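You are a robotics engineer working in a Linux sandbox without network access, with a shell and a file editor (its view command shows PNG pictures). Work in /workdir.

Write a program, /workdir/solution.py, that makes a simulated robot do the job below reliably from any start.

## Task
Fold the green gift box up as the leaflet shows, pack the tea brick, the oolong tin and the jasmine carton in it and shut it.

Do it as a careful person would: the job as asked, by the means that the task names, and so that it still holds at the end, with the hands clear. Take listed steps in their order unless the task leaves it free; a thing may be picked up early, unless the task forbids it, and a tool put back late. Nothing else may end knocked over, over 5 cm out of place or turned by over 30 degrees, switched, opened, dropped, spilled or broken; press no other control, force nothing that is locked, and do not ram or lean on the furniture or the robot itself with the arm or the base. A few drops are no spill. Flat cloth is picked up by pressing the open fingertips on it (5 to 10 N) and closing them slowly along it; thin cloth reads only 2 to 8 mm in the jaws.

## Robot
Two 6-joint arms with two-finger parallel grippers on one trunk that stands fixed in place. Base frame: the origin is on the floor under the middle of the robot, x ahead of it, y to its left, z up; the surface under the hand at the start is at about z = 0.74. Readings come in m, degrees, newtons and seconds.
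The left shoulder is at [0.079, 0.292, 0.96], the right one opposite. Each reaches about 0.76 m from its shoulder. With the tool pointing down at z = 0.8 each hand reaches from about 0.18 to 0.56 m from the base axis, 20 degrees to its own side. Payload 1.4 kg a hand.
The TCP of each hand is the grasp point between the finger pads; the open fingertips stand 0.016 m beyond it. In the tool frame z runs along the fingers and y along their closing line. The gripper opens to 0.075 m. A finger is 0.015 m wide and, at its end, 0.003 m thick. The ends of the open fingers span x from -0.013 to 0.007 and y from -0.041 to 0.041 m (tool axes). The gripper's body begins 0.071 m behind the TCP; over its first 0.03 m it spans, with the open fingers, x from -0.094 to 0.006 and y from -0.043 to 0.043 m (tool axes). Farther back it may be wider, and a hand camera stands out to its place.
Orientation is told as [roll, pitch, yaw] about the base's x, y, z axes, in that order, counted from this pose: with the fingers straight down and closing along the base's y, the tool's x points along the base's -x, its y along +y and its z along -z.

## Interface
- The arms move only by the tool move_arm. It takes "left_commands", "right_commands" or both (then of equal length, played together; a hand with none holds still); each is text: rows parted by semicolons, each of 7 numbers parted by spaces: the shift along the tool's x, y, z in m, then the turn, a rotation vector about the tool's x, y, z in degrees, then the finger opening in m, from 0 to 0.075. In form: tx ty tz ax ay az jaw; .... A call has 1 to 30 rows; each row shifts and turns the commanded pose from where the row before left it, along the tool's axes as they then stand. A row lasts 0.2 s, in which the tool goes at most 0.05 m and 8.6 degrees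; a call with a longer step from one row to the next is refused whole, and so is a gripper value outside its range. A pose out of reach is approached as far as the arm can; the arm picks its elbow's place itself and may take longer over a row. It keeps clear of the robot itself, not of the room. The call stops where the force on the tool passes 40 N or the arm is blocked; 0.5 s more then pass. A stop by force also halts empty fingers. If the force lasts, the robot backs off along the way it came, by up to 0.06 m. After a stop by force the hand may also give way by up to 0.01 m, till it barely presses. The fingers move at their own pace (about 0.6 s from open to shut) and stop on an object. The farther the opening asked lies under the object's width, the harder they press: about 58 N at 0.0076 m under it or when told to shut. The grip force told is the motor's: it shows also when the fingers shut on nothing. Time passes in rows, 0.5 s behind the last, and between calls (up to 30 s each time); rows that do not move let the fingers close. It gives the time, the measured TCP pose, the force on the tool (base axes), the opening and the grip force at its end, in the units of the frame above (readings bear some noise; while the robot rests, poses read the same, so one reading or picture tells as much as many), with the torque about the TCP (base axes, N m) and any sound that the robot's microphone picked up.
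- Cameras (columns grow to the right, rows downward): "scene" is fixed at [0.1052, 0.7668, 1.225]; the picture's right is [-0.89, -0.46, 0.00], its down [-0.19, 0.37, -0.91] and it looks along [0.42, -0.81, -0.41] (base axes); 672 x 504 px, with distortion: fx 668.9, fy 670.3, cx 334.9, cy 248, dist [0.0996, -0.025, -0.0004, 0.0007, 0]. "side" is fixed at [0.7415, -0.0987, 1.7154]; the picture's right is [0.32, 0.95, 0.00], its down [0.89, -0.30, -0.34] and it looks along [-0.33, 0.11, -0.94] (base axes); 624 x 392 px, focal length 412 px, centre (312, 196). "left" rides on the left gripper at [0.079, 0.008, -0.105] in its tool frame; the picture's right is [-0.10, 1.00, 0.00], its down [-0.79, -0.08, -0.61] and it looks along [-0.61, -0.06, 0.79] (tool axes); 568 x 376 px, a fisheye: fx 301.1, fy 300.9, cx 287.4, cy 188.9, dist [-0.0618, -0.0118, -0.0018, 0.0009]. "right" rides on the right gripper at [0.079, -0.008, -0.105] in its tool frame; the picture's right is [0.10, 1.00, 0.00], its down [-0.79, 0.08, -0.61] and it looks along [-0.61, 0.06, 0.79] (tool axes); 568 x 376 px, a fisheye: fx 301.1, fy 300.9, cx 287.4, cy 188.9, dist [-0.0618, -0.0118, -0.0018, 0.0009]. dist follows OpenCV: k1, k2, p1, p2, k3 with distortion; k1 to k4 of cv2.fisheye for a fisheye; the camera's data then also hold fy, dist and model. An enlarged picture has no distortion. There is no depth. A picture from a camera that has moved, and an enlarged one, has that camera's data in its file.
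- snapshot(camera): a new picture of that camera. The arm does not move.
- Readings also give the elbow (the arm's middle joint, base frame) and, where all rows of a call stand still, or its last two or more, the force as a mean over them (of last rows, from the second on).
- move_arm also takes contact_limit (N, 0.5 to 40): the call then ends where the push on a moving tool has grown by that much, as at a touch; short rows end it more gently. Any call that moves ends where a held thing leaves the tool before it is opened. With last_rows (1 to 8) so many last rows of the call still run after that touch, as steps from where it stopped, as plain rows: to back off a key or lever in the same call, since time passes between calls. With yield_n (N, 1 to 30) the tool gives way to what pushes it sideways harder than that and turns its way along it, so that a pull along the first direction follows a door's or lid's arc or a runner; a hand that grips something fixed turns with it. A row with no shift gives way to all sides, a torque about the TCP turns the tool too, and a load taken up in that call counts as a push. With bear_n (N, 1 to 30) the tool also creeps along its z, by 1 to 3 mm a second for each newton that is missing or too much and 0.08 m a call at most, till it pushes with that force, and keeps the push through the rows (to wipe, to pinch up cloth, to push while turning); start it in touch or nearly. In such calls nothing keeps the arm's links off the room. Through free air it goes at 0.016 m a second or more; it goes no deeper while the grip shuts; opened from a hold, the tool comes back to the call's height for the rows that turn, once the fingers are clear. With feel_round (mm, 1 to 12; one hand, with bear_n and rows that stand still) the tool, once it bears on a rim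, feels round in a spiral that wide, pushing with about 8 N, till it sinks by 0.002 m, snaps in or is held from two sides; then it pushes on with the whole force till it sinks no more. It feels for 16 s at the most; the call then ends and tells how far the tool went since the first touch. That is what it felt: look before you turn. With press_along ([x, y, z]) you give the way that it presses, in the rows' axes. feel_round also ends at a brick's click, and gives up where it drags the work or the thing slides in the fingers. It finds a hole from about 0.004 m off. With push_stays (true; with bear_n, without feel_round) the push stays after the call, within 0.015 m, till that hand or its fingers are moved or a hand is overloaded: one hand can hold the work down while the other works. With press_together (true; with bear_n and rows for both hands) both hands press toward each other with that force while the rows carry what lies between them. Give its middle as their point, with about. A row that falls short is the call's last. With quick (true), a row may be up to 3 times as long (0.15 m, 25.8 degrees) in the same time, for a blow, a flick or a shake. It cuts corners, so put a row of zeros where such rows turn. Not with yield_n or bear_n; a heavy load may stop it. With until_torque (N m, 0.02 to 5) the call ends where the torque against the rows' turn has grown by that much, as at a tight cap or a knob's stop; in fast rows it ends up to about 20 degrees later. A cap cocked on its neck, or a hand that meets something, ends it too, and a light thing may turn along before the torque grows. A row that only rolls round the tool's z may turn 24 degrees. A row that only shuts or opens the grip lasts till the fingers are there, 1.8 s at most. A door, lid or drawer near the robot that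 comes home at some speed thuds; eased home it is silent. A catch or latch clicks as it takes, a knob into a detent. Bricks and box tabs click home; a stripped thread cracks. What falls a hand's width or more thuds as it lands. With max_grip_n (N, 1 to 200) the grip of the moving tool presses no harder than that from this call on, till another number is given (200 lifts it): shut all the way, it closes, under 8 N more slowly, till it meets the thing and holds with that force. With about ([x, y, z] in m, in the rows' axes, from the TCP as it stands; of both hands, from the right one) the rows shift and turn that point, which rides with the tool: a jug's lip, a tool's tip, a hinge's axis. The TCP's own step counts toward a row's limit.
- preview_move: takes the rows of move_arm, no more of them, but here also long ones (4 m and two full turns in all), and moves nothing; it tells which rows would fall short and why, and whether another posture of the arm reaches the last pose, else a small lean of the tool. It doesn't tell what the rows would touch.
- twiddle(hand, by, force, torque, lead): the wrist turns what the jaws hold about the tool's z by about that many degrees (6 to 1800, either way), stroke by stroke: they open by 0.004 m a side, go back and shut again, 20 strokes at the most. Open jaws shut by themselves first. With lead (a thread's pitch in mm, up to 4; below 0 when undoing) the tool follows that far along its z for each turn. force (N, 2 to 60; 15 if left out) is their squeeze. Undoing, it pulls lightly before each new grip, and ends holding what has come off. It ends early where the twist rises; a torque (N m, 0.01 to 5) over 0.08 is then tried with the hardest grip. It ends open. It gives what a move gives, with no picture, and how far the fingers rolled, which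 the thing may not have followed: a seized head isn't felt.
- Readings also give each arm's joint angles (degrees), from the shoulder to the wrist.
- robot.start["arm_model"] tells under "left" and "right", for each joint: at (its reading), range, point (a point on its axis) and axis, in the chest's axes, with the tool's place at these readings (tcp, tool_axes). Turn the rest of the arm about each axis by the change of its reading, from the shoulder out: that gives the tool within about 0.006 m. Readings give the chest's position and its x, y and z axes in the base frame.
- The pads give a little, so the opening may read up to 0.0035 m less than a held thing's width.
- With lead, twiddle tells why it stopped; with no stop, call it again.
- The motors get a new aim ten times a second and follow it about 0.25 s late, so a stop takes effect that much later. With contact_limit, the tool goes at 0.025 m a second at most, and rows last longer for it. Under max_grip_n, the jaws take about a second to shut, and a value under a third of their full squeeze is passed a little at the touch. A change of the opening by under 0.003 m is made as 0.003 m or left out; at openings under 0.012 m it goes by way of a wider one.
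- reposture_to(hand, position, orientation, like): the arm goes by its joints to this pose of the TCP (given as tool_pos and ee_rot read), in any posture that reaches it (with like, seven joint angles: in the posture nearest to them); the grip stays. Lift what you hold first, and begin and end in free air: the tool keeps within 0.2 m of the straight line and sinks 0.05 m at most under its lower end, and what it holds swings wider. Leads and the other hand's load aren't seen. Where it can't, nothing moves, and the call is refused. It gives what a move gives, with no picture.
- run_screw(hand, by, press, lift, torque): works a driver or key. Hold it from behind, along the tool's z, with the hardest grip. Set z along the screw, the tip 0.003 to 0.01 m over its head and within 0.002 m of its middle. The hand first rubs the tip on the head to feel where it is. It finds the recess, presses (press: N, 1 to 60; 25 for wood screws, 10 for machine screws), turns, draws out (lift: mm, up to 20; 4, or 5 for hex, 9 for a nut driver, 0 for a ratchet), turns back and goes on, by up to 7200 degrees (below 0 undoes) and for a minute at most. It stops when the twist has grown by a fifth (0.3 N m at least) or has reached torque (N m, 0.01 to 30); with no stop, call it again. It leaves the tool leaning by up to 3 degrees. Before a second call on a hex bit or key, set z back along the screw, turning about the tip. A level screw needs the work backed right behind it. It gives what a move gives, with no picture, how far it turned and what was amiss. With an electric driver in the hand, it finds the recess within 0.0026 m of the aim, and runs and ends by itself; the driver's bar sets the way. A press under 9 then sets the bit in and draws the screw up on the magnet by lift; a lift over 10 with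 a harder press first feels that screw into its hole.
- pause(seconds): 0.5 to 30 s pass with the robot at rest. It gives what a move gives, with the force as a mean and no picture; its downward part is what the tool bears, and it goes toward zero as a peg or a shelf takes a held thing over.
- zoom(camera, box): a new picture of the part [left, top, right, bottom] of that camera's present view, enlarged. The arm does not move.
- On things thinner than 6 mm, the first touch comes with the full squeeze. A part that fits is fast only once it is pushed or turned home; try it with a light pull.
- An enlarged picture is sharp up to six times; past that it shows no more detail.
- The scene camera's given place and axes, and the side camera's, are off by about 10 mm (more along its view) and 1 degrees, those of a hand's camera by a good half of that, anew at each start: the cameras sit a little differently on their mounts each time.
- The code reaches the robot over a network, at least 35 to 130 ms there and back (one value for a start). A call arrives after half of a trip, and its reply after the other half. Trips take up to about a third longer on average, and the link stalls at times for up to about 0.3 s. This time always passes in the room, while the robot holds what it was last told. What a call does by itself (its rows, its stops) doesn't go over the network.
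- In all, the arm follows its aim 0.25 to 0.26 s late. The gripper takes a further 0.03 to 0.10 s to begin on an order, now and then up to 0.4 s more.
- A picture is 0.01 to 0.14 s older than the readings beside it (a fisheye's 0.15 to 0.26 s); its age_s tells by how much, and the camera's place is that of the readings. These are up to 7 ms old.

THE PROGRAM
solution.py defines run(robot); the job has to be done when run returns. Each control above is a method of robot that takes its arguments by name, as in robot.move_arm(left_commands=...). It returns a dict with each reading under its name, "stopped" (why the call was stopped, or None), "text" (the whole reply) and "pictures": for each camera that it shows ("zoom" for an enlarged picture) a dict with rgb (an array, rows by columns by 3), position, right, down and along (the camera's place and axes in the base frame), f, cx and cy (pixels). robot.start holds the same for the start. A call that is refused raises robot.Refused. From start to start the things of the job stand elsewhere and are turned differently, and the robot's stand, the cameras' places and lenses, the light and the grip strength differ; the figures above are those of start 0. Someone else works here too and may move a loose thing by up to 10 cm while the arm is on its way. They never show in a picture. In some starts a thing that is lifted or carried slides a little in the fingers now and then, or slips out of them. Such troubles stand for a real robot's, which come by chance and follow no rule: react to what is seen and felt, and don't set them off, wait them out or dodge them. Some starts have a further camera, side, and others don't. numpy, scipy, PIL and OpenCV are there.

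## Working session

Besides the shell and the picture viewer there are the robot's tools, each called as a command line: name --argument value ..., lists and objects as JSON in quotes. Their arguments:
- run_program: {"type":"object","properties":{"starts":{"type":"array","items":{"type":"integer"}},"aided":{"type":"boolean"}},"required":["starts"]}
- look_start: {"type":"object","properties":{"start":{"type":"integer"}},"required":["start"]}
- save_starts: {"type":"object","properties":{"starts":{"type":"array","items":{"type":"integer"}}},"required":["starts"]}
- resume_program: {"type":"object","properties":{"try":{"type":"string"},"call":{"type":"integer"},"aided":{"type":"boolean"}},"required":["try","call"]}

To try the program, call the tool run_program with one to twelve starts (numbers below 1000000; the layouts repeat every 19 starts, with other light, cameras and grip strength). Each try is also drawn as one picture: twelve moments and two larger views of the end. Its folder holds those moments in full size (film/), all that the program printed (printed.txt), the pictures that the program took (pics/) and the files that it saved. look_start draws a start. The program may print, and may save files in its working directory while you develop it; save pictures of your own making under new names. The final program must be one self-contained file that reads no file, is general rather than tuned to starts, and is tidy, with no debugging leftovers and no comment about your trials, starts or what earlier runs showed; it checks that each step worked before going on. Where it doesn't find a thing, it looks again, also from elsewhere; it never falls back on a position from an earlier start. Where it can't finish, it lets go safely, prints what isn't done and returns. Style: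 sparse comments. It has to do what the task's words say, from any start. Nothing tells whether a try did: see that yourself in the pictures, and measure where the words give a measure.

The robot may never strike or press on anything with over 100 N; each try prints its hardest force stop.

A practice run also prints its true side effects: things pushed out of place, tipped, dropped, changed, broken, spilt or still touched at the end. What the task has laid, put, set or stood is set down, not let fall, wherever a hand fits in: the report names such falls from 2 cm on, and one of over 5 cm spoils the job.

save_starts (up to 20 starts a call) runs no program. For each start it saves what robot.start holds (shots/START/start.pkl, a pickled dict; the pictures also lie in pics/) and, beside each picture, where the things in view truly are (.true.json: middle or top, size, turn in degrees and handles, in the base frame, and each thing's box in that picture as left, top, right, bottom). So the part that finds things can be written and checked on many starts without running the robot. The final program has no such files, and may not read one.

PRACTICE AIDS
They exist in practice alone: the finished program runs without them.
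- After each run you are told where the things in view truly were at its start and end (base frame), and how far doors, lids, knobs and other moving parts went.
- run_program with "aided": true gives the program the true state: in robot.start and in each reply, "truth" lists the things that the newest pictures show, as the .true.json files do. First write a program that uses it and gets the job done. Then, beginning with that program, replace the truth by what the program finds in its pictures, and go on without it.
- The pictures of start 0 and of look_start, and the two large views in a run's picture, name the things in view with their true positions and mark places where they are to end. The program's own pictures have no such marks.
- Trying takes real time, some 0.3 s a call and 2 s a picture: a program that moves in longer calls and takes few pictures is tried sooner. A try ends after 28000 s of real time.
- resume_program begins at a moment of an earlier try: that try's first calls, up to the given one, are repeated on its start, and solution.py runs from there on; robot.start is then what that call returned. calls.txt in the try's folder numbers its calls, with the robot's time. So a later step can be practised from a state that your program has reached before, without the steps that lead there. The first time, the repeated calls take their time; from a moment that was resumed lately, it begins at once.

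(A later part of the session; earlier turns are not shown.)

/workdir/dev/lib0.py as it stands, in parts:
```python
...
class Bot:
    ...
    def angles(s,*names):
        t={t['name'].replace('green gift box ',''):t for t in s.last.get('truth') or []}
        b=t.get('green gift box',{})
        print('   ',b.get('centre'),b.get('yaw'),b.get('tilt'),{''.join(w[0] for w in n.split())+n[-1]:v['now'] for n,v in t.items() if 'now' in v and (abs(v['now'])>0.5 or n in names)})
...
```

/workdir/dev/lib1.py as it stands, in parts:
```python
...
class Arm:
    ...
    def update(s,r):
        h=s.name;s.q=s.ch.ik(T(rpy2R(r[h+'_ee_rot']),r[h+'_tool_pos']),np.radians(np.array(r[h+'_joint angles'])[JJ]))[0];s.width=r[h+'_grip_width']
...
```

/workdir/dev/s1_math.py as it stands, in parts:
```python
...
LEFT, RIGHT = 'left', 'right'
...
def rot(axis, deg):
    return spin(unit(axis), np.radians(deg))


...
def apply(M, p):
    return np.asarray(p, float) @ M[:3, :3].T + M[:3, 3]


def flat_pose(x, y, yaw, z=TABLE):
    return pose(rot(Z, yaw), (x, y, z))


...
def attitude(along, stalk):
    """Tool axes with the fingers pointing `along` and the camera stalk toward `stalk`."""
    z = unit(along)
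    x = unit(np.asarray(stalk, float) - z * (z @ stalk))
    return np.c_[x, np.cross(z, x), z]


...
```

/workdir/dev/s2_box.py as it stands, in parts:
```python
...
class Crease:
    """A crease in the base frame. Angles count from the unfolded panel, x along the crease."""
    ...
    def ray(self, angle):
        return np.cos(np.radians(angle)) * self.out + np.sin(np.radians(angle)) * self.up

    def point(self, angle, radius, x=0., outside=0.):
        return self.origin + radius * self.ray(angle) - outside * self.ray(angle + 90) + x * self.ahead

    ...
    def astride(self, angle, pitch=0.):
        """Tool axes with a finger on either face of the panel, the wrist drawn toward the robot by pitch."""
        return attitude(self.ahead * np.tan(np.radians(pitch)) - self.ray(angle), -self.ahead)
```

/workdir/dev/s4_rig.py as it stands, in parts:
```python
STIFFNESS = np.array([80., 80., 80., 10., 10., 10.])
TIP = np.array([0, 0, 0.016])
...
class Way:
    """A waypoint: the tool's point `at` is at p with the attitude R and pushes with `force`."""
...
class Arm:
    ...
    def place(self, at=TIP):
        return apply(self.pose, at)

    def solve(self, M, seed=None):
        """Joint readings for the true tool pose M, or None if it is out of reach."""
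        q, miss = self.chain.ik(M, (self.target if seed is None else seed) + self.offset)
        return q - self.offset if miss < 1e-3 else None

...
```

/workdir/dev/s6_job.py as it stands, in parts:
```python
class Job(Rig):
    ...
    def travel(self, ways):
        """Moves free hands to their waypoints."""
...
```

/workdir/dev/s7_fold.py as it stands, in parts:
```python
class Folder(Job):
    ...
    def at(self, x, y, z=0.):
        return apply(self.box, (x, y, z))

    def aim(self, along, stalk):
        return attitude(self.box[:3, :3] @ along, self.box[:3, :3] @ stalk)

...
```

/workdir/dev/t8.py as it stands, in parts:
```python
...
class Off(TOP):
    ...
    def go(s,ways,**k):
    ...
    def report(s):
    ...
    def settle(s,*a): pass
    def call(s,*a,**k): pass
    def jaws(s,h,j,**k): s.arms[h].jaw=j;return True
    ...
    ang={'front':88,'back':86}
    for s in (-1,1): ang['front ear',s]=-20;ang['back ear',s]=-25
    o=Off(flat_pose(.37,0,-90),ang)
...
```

```bash
cd /workdir/dev; cat > s9_lid.py <<'E'
class Closer(Packer):
    def tuck_grip(self, side, lid, tuck, radius, jaw=0., press=0.):
        """The hand on this side astride the tuck, pressing along the lid."""
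        fold, outward = Crease(self.box, 'tuck', {**self.angles, 'lid': lid}), self.box[:3, 0] * side
        R = attitude(-outward * 0.5 - fold.ray(tuck), outward)
        return Way(R, fold.point(tuck, radius) + outward * 0.015, -press * fold.out, jaw)

    def fold_wing(self, side, end):
        """One hand holds the lid upright from above; a fingertip of the other swings the wing round past its place."""
        hand, other = (RIGHT, LEFT)[::side]
        lid, upright, rest = self.angles['lid'], 87 - self.angles['back'], self.angles['wing', side]
        crease = Crease(self.box, ('wing', side), {**self.angles, 'lid': upright})
        holder = lambda lid, radius=-0.01, jaw=0., press=0.: self.tuck_grip(-side, lid, 0, radius, jaw, press)

        def way(angle, gap=0., aside=0.):
            along = rot(Z, side * np.interp(angle, (0, 70, 160), (6, 0, -22))) @ (-side, 0, -0.36)
            R = self.aim(along, rot(along, side * np.interp(angle, (0, 160), (10, -15))) @ -Z)
            p = crease.point(angle, 0.038, 0.014, np.interp(angle, (0, 70, 130, 160), (0.008, 0.002, 0.003, 0.005)) + gap)
            return Way(R, p + self.box[:3, 0] * side * aside, jaw=0)

        self.travel({other: holder(lid, 0.07, 0.05)})
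        self.go({other: holder(lid, jaw=0.05)})
        self.settle(other)
        self.jaws(other, 0)
        self.go({other: [holder(upright), holder(upright, press=12)]}, step=0.008)
        self.travel({hand: way(rest, 0.015, 0.05)})
        self.go({hand: way(rest, 0.015)})
        self.go({hand: [way(a) for a in np.linspace(rest, 120, 7)]}, step=0.012)
        reached = self.sweep(hand, crease, 120, end, way)
        self.call('pause', seconds=7)
        self.go({hand: [way(a) for a in np.linspace(reached, 80, 5)] + [way(80, aside=0.07)]}, step=0.015)
        self.go({other: [holder(upright)] + [holder(upright, jaw=0.04)] * 3 + [holder(upright, 0.07, 0.04)]}, step=0.02)

    def bend_tuck(self):
        """The right hand takes the tuck by its faces and bends it forward."""
        lid, tuck = self.angles['lid'], self.angles['tuck']
        self.travel({RIGHT: self.tuck_grip(1, lid, tuck, 0.08, 0.045)})
        self.go({RIGHT: self.tuck_grip(1, lid, tuck, 0.022, 0.045)})
        self.settle(RIGHT)
        self.jaws(RIGHT, 0)
        self.go({RIGHT: [self.tuck_grip(1, *a, 0.022, press=5) for a in np.linspace((lid, tuck), (-12, 76), 7)]}, step=0.012, turn=5)
        self.call('pause', seconds=5)
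        self.go({RIGHT: [self.tuck_grip(1, -2, 46, 0.022)] + [self.tuck_grip(1, -2, 46, r, 0.035) for r in (0.022, 0.022, 0.08)]}, step=0.02)

    def follow(self, hand, ways, free):
        """Goes from waypoint to waypoint, pushing harder by what the hand lagged, except along `free`."""
        arm, force = self.arms[hand], np.zeros(3)
        for way in ways:
            way.force = force
            self.go({hand: way}, step=0.012)
            levers, lag = arm.levers(way.at), apply(way.pose, way.at) - arm.place(way.at)
            force = force + 0.7 * np.linalg.solve(levers.T @ (levers / STIFFNESS[:, None]), lag - free * (lag @ free))
            force *= min(1, 10 / np.linalg.norm(force))

    def shut_lid(self):
        """The left hand pins the box; a right fingertip on the tuck leads it behind the front wall and presses the lid home."""
        def pin(lift, press=0.):
            return Way(self.crease(('outer', -1)).astride(55, 5), self.at(-0.0895, -0.005, 0.062 + lift), -press * Z, 0)

        def lead(lid, tuck, gap=0.):
            fold = Crease(self.box, 'tuck', {**self.angles, 'lid': lid})
            R = self.aim((-0.45, np.interp(lid + tuck, (45, 180), (-0.1, 0.5)), -1), X)
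            return Way(R, fold.point(tuck, 0.028, 0, 0.003 + gap), jaw=0, at=TIP + 0.006 * X)

        def press(lid, gap=0., force=0.):
            p = self.crease('lid').point(lid, 0.085, 0, 0.002 + gap)
            return Way(self.aim((-0.2, 0.15, -1), X), p, -force * Z, 0)

        lid, tuck = self.angles['lid'], self.angles['tuck']
        self.travel({LEFT: pin(0.05), RIGHT: lead(lid, tuck, 0.04)})
        self.go({LEFT: pin(0.005), RIGHT: lead(lid, tuck, 0.006)})
        self.settle(LEFT, RIGHT)
        self.go({LEFT: [pin(0, 3), pin(0, 15)]}, step=0.008)
        path = [*np.linspace((lid, tuck), (5, 105), 6)[1:], *np.linspace((15, 110), (70, 114), 8)]
        self.follow(RIGHT, [lead(*a) for a in path], self.box[:3, 0])
        self.go({RIGHT: [lead(68, 100), lead(66, 90, 0.015), press(65, 0.03)]}, step=0.012)
        self.go({RIGHT: [press(70), press(80, force=4), press(90, force=6), press(90, force=14)]}, step=0.008)
        self.call('pause', seconds=10)
        self.go({RIGHT: [press(90), press(90, 0.06)], LEFT: [pin(0), pin(0.05)]}, step=0.012)


E
cat > t14.py <<'E'
from t8 import *
class O(Off):
    def sweep(s,hand,crease,start,end,way,*a,**k):
        s.go({hand:[way(t) for t in np.linspace(start,end,4)]});return end
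    def follow(s,hand,ways,*a): s.go({hand:ways})
ang={'front':90,'back':90,'tuck':10}
for s in (-1,1): ang.update({('front ear',s):90,('back ear',s):90,('outer',s):90,('top',s):82,('inner',s):98})
for sd in (1,-1):
  o=O(flat_pose(.38,0,-90),ang);o.fold_wing(sd,158);o.report()
ang.update({('wing',1):90,('wing',-1):90})
o=O(flat_pose(.38,0,-90),ang);o.bend_tuck();o.angles.update(tuck=45);o.shut_lid();o.report()
E
python3 t14.py
```

```text
fold_wing:21 l  mar J4:14 trunk 129 z 231/196 gap 9000 
fold_wing:22 l  mar J4:33 trunk 132 z 151/197 gap 9000 tuck:1
fold_wing:25 l  mar J4:24 trunk 107 z 151/195 gap 9000 lid:-1 tuck:-1
fold_wing:26 r  mar J4:10 trunk 101 z 116/67 gap 145 
fold_wing:27 r  mar J5:18 trunk 109 z 116/67 gap 96 
fold_wing:28 r  mar J5:18 trunk 127 z 117/68 gap 48 Rwin:-1
sweep:4 r  mar J5:31 trunk 131 z 118/70 gap 30 
fold_wing:31 r  mar J5:18 trunk 131 z 118/70 gap 30 
fold_wing:32 l  mar J4:5 trunk 105 z 150/192 gap 137 lid:-1 tuck:-1
fold_wing:21 r  mar J4:14 trunk 129 z 231/196 gap 9000 
fold_wing:22 r  mar J4:33 trunk 132 z 151/196 gap 9000 tuck:1
fold_wing:25 r  mar J4:24 trunk 107 z 151/194 gap 9000 lid:-1 tuck:-1
fold_wing:26 l  mar J4:10 trunk 101 z 116/67 gap 145 
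fold_wing:27 l  mar J5:18 trunk 109 z 116/67 gap 96 
fold_wing:28 l  mar J5:18 trunk 127 z 117/68 gap 48 Lwin:-1
sweep:4 l  mar J5:31 trunk 131 z 118/70 gap 30 
fold_wing:31 l  mar J5:18 trunk 131 z 118/70 gap 30 
fold_wing:32 r  mar J4:5 trunk 105 z 150/192 gap 137 lid:-1 tuck:-1
bend_tuck:37 r  mar J4:29 trunk 191 z 236/204 gap 9000 
bend_tuck:38 r  mar J4:41 trunk 175 z 179/203 gap 9000 
bend_tuck:41 r  mar J3:36 trunk 91 z 168/159 gap 9000 lid:4 tuck:-1
bend_tuck:43 r  mar J3:51 trunk 166 z 164/193 gap 9000 tuck:-1
shut_lid:70 l  mar J5:57 trunk 119 z 110/145 gap 99 Lwin:6
shut_lid:70 r UNREACH
shut_lid:71 l  mar J5:57 trunk 110 z 65/100 gap 9000 Lout:5 Ltop:4 Linn:6
shut_lid:71 r  mar J4:13 trunk 106 z 190/192 gap 86 
shut_lid:73 l  mar J3:56 trunk 93 z 60/95 gap 88 Lout:1 Ltop:-1 Linn:2
follow:5 r  mar J4:23 trunk 89 z 66/107 gap 55 tuck:-1
shut_lid:76 r  mar J4:41 trunk 79 z 71/114 gap 41 tuck:-1
shut_lid:77 r  mar J4:49 trunk 122 z 60/123 gap 15 
shut_lid:79 r  mar J4:43 trunk 136 z 60/123 gap 15 
shut_lid:79 l  mar J5:57 trunk 110 z 60/95 gap 14 Lout:1 Ltop:-1 Linn:2 Lwin:6
```

```bash
cd /workdir/dev; ls; wc -l s*.py; cat mk.sh; cat dbg.py
```

```text
box.py
cal1.py
cal2.py
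cal3.py
cal_6.pkl
cal_7.pkl
cals.py
cam.py
dbg.py
dry.py
dv.py
e1.py
e10.py
e11.py
e12.py
e2.py
e3.py
e4.py
e5.py
e6.py
e7.py
e8.py
e9.py
flat.py
geo.py
kin.py
lib0.py
lib1.py
mk.sh
mont.py
off.py
old
rect.py
s1_math.py
s2_box.py
s3_flat.py
s4_rig.py
s5_cal.py
s6_job.py
s7_fold.py
s8_pack.py
s9_lid.py
stiff.py
t1.py
t10.py
t11.py
t12.py
t13.py
t14.py
t2.py
t3.py
t4.py
t5.py
t6.py
t7.py
t8.py
t9.py
tr.sh
v.py
x1.py
x2.py
x3.py
x4.py
x5.py
x6.py
x7.py
x8.py
x9.py
xlib.py
z.py
  166 s1_math.py
  116 s2_box.py
   59 s3_flat.py
  145 s4_rig.py
   48 s5_cal.py
  136 s6_job.py
  226 s7_fold.py
   54 s8_pack.py
   81 s9_lid.py
   21 stiff.py
 1052 total
#!/bin/bash
# mk.sh FILE [RUN CALL]
cd /workdir/dev; cat s[0-9]*_*.py dbg.py xlib.py $1 > ../solution.py
if [ -n "$2" ]; then python3 - $2 $3 >> ../solution.py <<'P'
import sys,glob,pickle,base64,zlib
L=pickle.load(open(glob.glob('/workdir/runs/%03d_*'%int(sys.argv[1]))[0]+'/log.pkl','rb'));n=int(sys.argv[2])
e=[x for x in L['log'] if x['n']==n][0];r={}
for x in L['log']:
    if x['n']<=n: r.update(x['reply'])
r['truth']=list({t['name']:t for x in L['log'] if x['n']<=n for t in x['reply'].get('truth') or []}.values())
print('RESUME=pickle.loads(__import__("zlib").decompress(__import__("base64").b64decode(%r)))'%base64.b64encode(zlib.compress(pickle.dumps(dict(e=e,reply=r,model=L['model'])))).decode())
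P
fi
python3 -c "import ast;ast.parse(open('../solution.py').read())"
import pickle, time
np.set_printoptions(suppress=True, precision=4, linewidth=200)
CEN={'back wall':(0,.083),'front wall':(0,-.083),'left outer wall':(-.1225,0),'right outer wall':(.1225,0),'left wall top':(-.1548,0),'right wall top':(.1548,0),'left inner wall':(-.1866,0),'right inner wall':(.1866,0),'lid':(0,.1645),'left front ear':(-.1137,-.0817),'right front ear':(.1137,-.0817),'left back ear':(-.1137,.0817),'right back ear':(.1137,.0817)}
TN={'front wall':'front','back wall':'back','lid':'lid','tuck flap':'tuck'}
for w,s in (('left',-1),('right',1)):
    for a,b in (('front ear','front ear'),('back ear','back ear'),('outer wall','outer'),('wall top','top'),('inner wall','inner'),('lid wing','wing')): TN[w+' '+a]=(b,s)
def short(n): return n if isinstance(n,str) else 'LR'[n[1]>0]+{'front ear':'fe','back ear':'be'}.get(n[0],n[0][:3])
def fm(v,k='%.1f'): return ' '.join(k%x for x in np.ravel(v))
TOP=[c for c in (globals().get(n) for n in ('Job','Folder','Packer','Closer','Task')) if c][-1]
KEEP=['tr','fix','angles','fixed','home','items','reach']
class Dbg(TOP):
    def __init__(s,robot):
        s.n=0;s.trace=[];s.log=[];s.tr={};s.live={};s.sides=['side'];super().__init__(robot);s.absorb(robot.start)
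    def absorb(s,r):
        if r.get('truth'):
            s.live={t['name'].replace('green gift box ',''):t for t in r['truth']};s.tr.update(s.live)
    def call(s,control,**a):
        r=super().call(control,**a);s.n+=1;s.absorb(r)
        s.log.append(dict(n=s.n,control=control,args=a,reply={k:v for k,v in r.items() if k!='pictures'},box=s.box.copy(),extra={k:__import__('copy').deepcopy(getattr(s,k)) for k in KEEP if hasattr(s,k)},arms={h:dict(q=x.q,goal=x.goal,target=x.target,offset=x.offset,mount=x.mount,jaw=x.jaw,width=x.width) for h,x in s.arms.items()}))
        x=[l for l in r['text'].split('\n') if l.strip() and not l.startswith(('left_','right_','chest','clock')) and 'joints allow' not in l and 'stops so far' not in l]
        if x and control=='move_arm': print('TEXT #%d'%s.n,[l[:230] for l in x])
        return r
    def play(s,paths,**k):
        ok=super().play(paths,**k);f=__import__('sys')._getframe(1)
        while f.f_code.co_name in ('go','jaws','settle','<lambda>','sweep','travel'): f=f.f_back
        s.trace.append('#%d %s:%d '%(s.n,f.f_code.co_name,f.f_lineno)+' '.join('%s %s f %s g%.0f'%(h[0],fm(1e3*apply(inv(s.box),s.arms[h].place()),'%.0f'),fm(s.arms[h].push()@s.box[:3,:3],'%.0f'),1e3*s.arms[h].width) for h in paths)+('' if ok else ' STOP')+' | '+s.state())
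        return ok
    def cheat(s,tag=''):
        s.call('snapshot',camera='scene');L=s.live
        if 'side' in s.sides: s.call('snapshot',camera='side');s.live={**L,**s.live}
        s.live={**s.tr,**s.live}
        T=s.true_box()
        if not hasattr(s,'fix'): s.fix=s.box[:3,3]-T[:3,3]
        s.box=pose(p=s.fix)@T;s.angles.update(s.true_angles());print(tag,'#%d'%s.n,fm(T[:2,3]*1e3,'%.0f'),'%.0f'%yaw_of(T),s.state())
    def true_box(s):
        b=s.tr['green gift box'];return flat_pose(*b['centre'][:2],b['yaw'])
    def true_angles(s): return {TN[n]:t['now'] for n,t in s.tr.items() if n in TN}
    def state(s):
        o='';b=s.live.get('green gift box')
        if b:
            d=apply(inv(s.box),b['centre']+getattr(s,'fix',np.zeros(3)))-[0,0,HALF];y=wrap(b['yaw']-yaw_of(s.box))
            if np.abs(d).max()>0.0015 or abs(y)>1 or b['tilt']>0: o='BOX %s y%.0f t%.0f '%(fm(d*1e3,'%.0f'),y,b['tilt'])
        return o+' '.join('%s=%.0f'%(short(TN[n]),t['now']) for n,t in sorted(s.live.items()) if n in TN and abs(t['now'])>1.5)
    def show(s,h,tag='',at=TIP):
        print(tag,'#%d'%s.n,h[0],fm(1e3*apply(inv(s.box),s.arms[h].place(at)),'%.0f'),'| f',fm(s.arms[h].push(at)@s.box[:3,:3],'%.0f'),'g%.0f'%(1e3*s.arms[h].width),s.state())
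    def peek(s,c,p=(0,0,0.03),w=0.35):
        if not hasattr(s,'cams'): s.cams={}
        cam=s.cams.get(c) or s.call('snapshot',camera=c)['pictures'][c];s.cams[c]=cam
        d=apply(s.box,p)-cam['position'];u=cam['cx']+cam['f']*(d@cam['right'])/(d@cam['along']);v=cam['cy']+cam['f']*(d@cam['down'])/(d@cam['along'])
        H,W=cam['rgb'].shape[:2];w=w*cam['f']/(d@cam['along']);h=w*H/W
        u=np.clip(u,w/2,W-w/2);v=np.clip(v,h/2,H-h/2)
        return s.call('zoom',camera=c,box=[float(x) for x in (u-w/2,v-h/2,u+w/2,v+h/2)])
    def save(s): open('trace.txt','w').write('\n'.join(s.trace)+'\n');pickle.dump(dict(log=s.log,model=s.robot.start.get('arm_model')),open('log.pkl','wb'))
RESUME=None
class Proxy:
    def __init__(s,r,start): s._r=r;s.start=start
    def __getattr__(s,k): return getattr(s._r,k)
def run(robot):
    if RESUME: robot=Proxy(robot,{**RESUME['reply'],**robot.start,'arm_model':RESUME['model'],'chest position':[0,0,0.96]})
    b=Dbg(robot)
    if RESUME:
        b.absorb(RESUME['reply']);b.absorb(robot._r.start);e=RESUME['e'];b.n=e['n'];b.box=e['box'];b.__dict__.update({k:v for k,v in e.get('extra',{}).items() if k!='tr'});b.tr={**e.get('extra',{}).get('tr',{}),**b.tr}
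        for h,a in b.arms.items(): a.__dict__.update({k:v for k,v in e['arms'][h].items() if k not in ('q','width')})
    try: main(b)
    except GiveUp as e: print('GIVEUP',e,[(f.name,f.lineno) for f in __import__('traceback').extract_tb(e.__traceback__)][1:])
    finally: b.save()
def titem(b,n):
    t=b.tr[n];return flat_pose(*(np.array(t['centre'])+getattr(b,'fix',np.zeros(3)))[:2],t['yaw'])
def items(b):
    for n in ('tea brick','oolong tin','jasmine carton'):
        t=b.tr[n];print(n,fm(t['centre'],'%.3f'),t['yaw'],'tilt',t['tilt'],'in box',fm(1e3*apply(inv(b.true_box()),t['centre']),'%.0f'))
```

```bash
cd /workdir/dev; cat s1_math.py s2_box.py
```

```text
"""Folds the green gift box from its flat blank, packs the three teas and shuts the lid."""
import re

import cv2
import numpy as np
from scipy.optimize import least_squares
from scipy.spatial import cKDTree
from scipy.spatial.transform import Rotation

X, Y, Z = np.eye(3)
LEFT, RIGHT = 'left', 'right'
DOWN = np.diag([-1., 1., -1.])
TABLE = 0.74


class GiveUp(Exception):
    pass


def unit(v):
    v = np.asarray(v, float)
    return v / np.linalg.norm(v, axis=-1, keepdims=True)


def spin(axis, rad):
    k = np.array([[0, -axis[2], axis[1]], [axis[2], 0, -axis[0]], [-axis[1], axis[0], 0]])
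    return np.eye(3) + np.sin(rad) * k + (1 - np.cos(rad)) * k @ k


def rot(axis, deg):
    return spin(unit(axis), np.radians(deg))


def rotvec(R):
    return Rotation.from_matrix(R).as_rotvec()


def pose(R=np.eye(3), p=(0, 0, 0)):
    M = np.eye(4)
    M[:3, :3], M[:3, 3] = R, p
    return M


def inv(M):
    return pose(M[:3, :3].T, -M[:3, :3].T @ M[:3, 3])


def twist(v):
    angle = np.linalg.norm(v[3:])
    return pose(spin(v[3:] / angle, angle) if angle > 0 else np.eye(3), v[:3])


def untwist(M):
    return np.r_[M[:3, 3], rotvec(M[:3, :3])]


def apply(M, p):
    return np.asarray(p, float) @ M[:3, :3].T + M[:3, 3]


def flat_pose(x, y, yaw, z=TABLE):
    return pose(rot(Z, yaw), (x, y, z))


def yaw_of(M):
    return np.degrees(np.arctan2(M[1, 0], M[0, 0]))


def wrap(deg):
    return (deg + 180) % 360 - 180


def attitude(along, stalk):
    """Tool axes with the fingers pointing `along` and the camera stalk toward `stalk`."""
    z = unit(along)
    x = unit(np.asarray(stalk, float) - z * (z @ stalk))
    return np.c_[x, np.cross(z, x), z]


class Chain:
    """Kinematics of one arm, as its joints read."""
    MOVING = [0, 1, 3, 4, 5, 6]

    def __init__(self, model, chest):
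        k = self.MOVING
        self.rest = np.radians(np.array(model['at'])[k])
        self.limits = np.radians(np.array(model['range'])[k])
        self.points = np.array(model['point'])[k] + chest
        self.axes = unit(np.array(model['axis'])[k])
        self.tool = pose(Rotation.from_matrix(np.array(model['tool_axes']).T).as_matrix(), model['tcp'] + chest)

    def full(self, q):
        R, p, points, axes = np.eye(3), np.zeros(3), [], []
        for point, axis, angle in zip(self.points, self.axes, q - self.rest):
            points.append(R @ point + p)
            axes.append(R @ axis)
            turn = spin(axis, angle)
            p, R = p + R @ (point - turn @ point), R @ turn
        M, points, axes = pose(R, p) @ self.tool, np.array(points), np.array(axes)
        return M, np.r_[np.cross(axes, M[:3, 3] - points).T, axes.T], points

    def fk(self, q):
        return self.full(q)[0]

    def ik(self, M, q):
        for _ in range(60):
            F, J, _ = self.full(q)
            err = np.r_[M[:3, 3] - F[:3, 3], 0.2 * rotvec(M[:3, :3] @ F[:3, :3].T)]
            if np.linalg.norm(err) < 1e-5:
                break
            J[3:] *= 0.2
            step = np.linalg.solve(J.T @ J + 1e-5 * np.eye(6), J.T @ err)
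            q = np.clip(q + step * min(1, 0.4 / np.abs(step).max()), *self.limits.T)
        return q, np.linalg.norm(err)


class Picture:
    """An image with its lens model and the camera's pose in the base frame."""

    def __init__(self, data):
        self.rgb = data['rgb']
        self.h, self.w = self.rgb.shape[:2]
        axes = np.c_[data['right'], data['down'], data['along']]
        self.pose = pose(Rotation.from_matrix(axes).as_matrix(), data['position'])
        self.f = np.array([data['f'], data.get('fy', data['f'])])
        self.c = np.array([data['cx'], data['cy']], float)
        self.k = np.array(data.get('dist', [0] * 5), float)
        self.fisheye = data.get('model') == 'fisheye'

    def pixels(self, P):
        k = self.k
        if self.fisheye:
            r = np.hypot(P[..., 0], P[..., 1]) + 1e-12
            t = np.minimum(np.arctan2(r, P[..., 2]), 1.5)
            xy = P[..., :2] * (t * np.polyval([*k[3::-1], 1], t * t) / r)[..., None]
        else:
            xy = P[..., :2] / np.maximum(P[..., 2:], 1e-3)
            x, y = xy[..., 0], xy[..., 1]
            r2 = np.minimum(x * x + y * y, 1.)
            skew = np.stack([2 * k[2] * x * y + k[3] * (r2 + 2 * x * x), k[2] * (r2 + 2 * y * y) + 2 * k[3] * x * y], -1)
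            xy = xy * np.polyval([k[4], k[1], k[0], 1], r2)[..., None] + skew
        return xy * self.f + self.c

    def project(self, P, camera=None):
        camera = self.pose if camera is None else camera
        return self.pixels((np.asarray(P, float) - camera[:3, 3]) @ camera[:3, :3])

    def rays(self, uv):
        d = (np.asarray(uv, float) - self.c) / self.f
        if self.fisheye:
            r = np.linalg.norm(d, axis=-1) + 1e-12
            t = r
            for _ in range(12):
                t = r / np.polyval([*self.k[3::-1], 1], np.minimum(t, 1.4) ** 2)
            return np.concatenate([d * (np.sin(t) / r)[..., None], np.cos(t)[..., None]], -1)
        v = np.concatenate([d, np.ones_like(d[..., :1])], -1)
        for _ in range(6):
            v[..., :2] += d - (self.pixels(v) - self.c) / self.f
        return unit(v)


def sample(image, uv, outside=np.nan):
    uv = np.clip(uv, -1e4, 1e4).astype(np.float32) - 0.5
    return cv2.remap(image, uv[..., 0], uv[..., 1], cv2.INTER_LINEAR, borderValue=(outside,) * 4)


# Box frame: origin on the table under the middle of the base, x to the right, y toward the lid.
HALF = 0.0015


def card_panels():
    """name: (parent, point on the crease, crease axis, outline on the flat blank)."""
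    def across_x(half):
        return half + [(-x, y) for x, y in half[::-1]]

    def across_y(half):
        return half + [(x, -y) for x, y in half[::-1]]

    front = [(90, -54), (90, -111.5), (10.7, -111.5), (9.3, -106.2), (5.3, -102.2), (0.1, -100.8)]
    tuck = [(77, 216.2), (77, 247), (75.5, 254.7), (71.1, 261.1), (64.7, 265.5), (57, 267)]
    ear = [(90, 57.3), (135.5, 57.3), (139.2, 61), (139.2, 93.5), (114.2, 107.8), (90, 109.3)]
    wing = [(82, 113.9), (90.4, 115.3), (97.8, 118.8), (105.5, 124.5), (114, 133.7), (122.2, 144.6),
            (130.3, 158.4), (130.3, 192), (82, 208.5)]
    cut = {'base': (None, (0, 0), X, across_x([(93, -54), (93, 54)])),
           'front': ('base', (0, -54), -X, across_x(front)),
           'back': ('base', (0, 54), X, across_x([(90, 54), (90, 112)])),
           'lid': ('back', (0, 112), X, across_x([(82, 112), (82, 216.2)])),
           'tuck': ('lid', (0, 216.2), X, across_x(tuck))}
    sides = {'front ear': ('front', 90, [(x, -y) for x, y in ear]),
             'back ear': ('back', 90, ear),
             'outer': ('base', 93, across_y([(93, 54), (98, 55), (151.3, 55)])),
             'top': ('outer', 151.3, across_y([(151.3, 51.2), (158, 50.9)])),
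             'inner': ('top', 158, across_y([(158, 50.9), (213, 48.2)])),
             'wing': ('lid', 82, wing)}
    for name, (parent, crease, outline) in sides.items():
        for side in (-1, 1):
            middle = side * crease, (outline[0][1] + outline[-1][1]) / 2
            cut[name, side] = (parent if parent in cut else (parent, side), middle, -side * Y,
                               [(side * x, y) for x, y in outline])
    panels = {}
    for name, (parent, crease, axis, outline) in cut.items():
        outline = np.array(outline, np.float32) / 1000
        if cv2.contourArea(outline, True) < 0:
            outline = outline[::-1].copy()
        panels[name] = (parent, np.r_[np.array(crease) / 1000, HALF], axis, outline)
    return panels


PANELS = card_panels()
NAMES = list(PANELS)
SLOTS = [np.array([(84, 16.7), (84, 39.5), (88.7, 39.5), (88.7, 16.7)])[::sx * sy] * (sx, sy) / 1000
         for sx in (1, -1) for sy in (1, -1)]
CENTROID = np.array([0, 0.055, 0])


def panel_frames(angles):
    """For each panel, what takes its points from the flat blank to the box frame."""
    frames = {'base': np.eye(4)}
    for name, (parent, crease, axis, _) in PANELS.items():
        if parent:
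            R = rot(axis, angles.get(name, 0.))
            frames[name] = frames[parent] @ pose(R, crease - R @ crease)
    return frames


def edge_samples(step=0.003):
    """Points along all outlines: their panel, the panel across the edge (-1 if cut), place, direction."""
    rows = []
    for i, name in enumerate(NAMES):
        for loop in [PANELS[name][3]] + (SLOTS if name == 'base' else []):
            for a, b in zip(loop, np.roll(loop, -1, 0)):
                count, d = int(round(np.linalg.norm(b - a) / step)), unit(b - a)
                for p in a + np.outer(np.arange(count) + 0.5, b - a) / max(count, 1):
                    beyond = float(p[0] + d[1] * 5e-4), float(p[1] - d[0] * 5e-4)
                    across = [j for j, other in enumerate(NAMES)
                              if j != i and cv2.pointPolygonTest(PANELS[other][3], beyond, False) > 0]
                    rows.append((i, (across + [-1])[0], *p, HALF, *d, 0))
    rows = np.array(rows)
    return rows[:, 0].astype(int), rows[:, 1].astype(int), rows[:, 2:5], rows[:, 5:8]


EDGE_PANEL, EDGE_ACROSS, EDGE_POINT, EDGE_DIR = edge_samples()


def box_points(angles, step=0.008):
    """Points all over the panels, in the box frame."""
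    frames, points = panel_frames(angles), []
    for name, (*_, outline) in PANELS.items():
        low, high = outline.min(0), outline.max(0)
        grid = np.stack(np.meshgrid(*[np.linspace(a, b, int((b - a) / step) + 2) for a, b in zip(low, high)]), -1).reshape(-1, 2)
        grid = grid[[cv2.pointPolygonTest(outline, (float(x), float(y)), True) > -0.003 for x, y in grid]]
        points.append(apply(frames[name], np.c_[grid, np.full(len(grid), HALF)]))
    return np.concatenate(points)


class Crease:
    """A crease in the base frame. Angles count from the unfolded panel, x along the crease."""

    def __init__(self, box, name, angles):
        parent, point, axis, _ = PANELS[name]
        frame = box @ panel_frames(angles)[parent]
        self.origin, self.up = apply(frame, point), frame[:3, 2]
        axis = frame[:3, :3] @ axis
        self.out, self.ahead = np.cross(self.up, axis), axis * np.sign(axis @ (1, 0, 1))

    def ray(self, angle):
        return np.cos(np.radians(angle)) * self.out + np.sin(np.radians(angle)) * self.up

    def point(self, angle, radius, x=0., outside=0.):
        return self.origin + radius * self.ray(angle) - outside * self.ray(angle + 90) + x * self.ahead

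    def angle(self, p):
        return (np.degrees(np.arctan2((p - self.origin) @ self.up, (p - self.origin) @ self.out)) + 90) % 360 - 90

    def radius(self, p):
        return np.linalg.norm(np.cross(p - self.origin, self.ahead))

    def astride(self, angle, pitch=0.):
        """Tool axes with a finger on either face of the panel, the wrist drawn toward the robot by pitch."""
        return attitude(self.ahead * np.tan(np.radians(pitch)) - self.ray(angle), -self.ahead)
```

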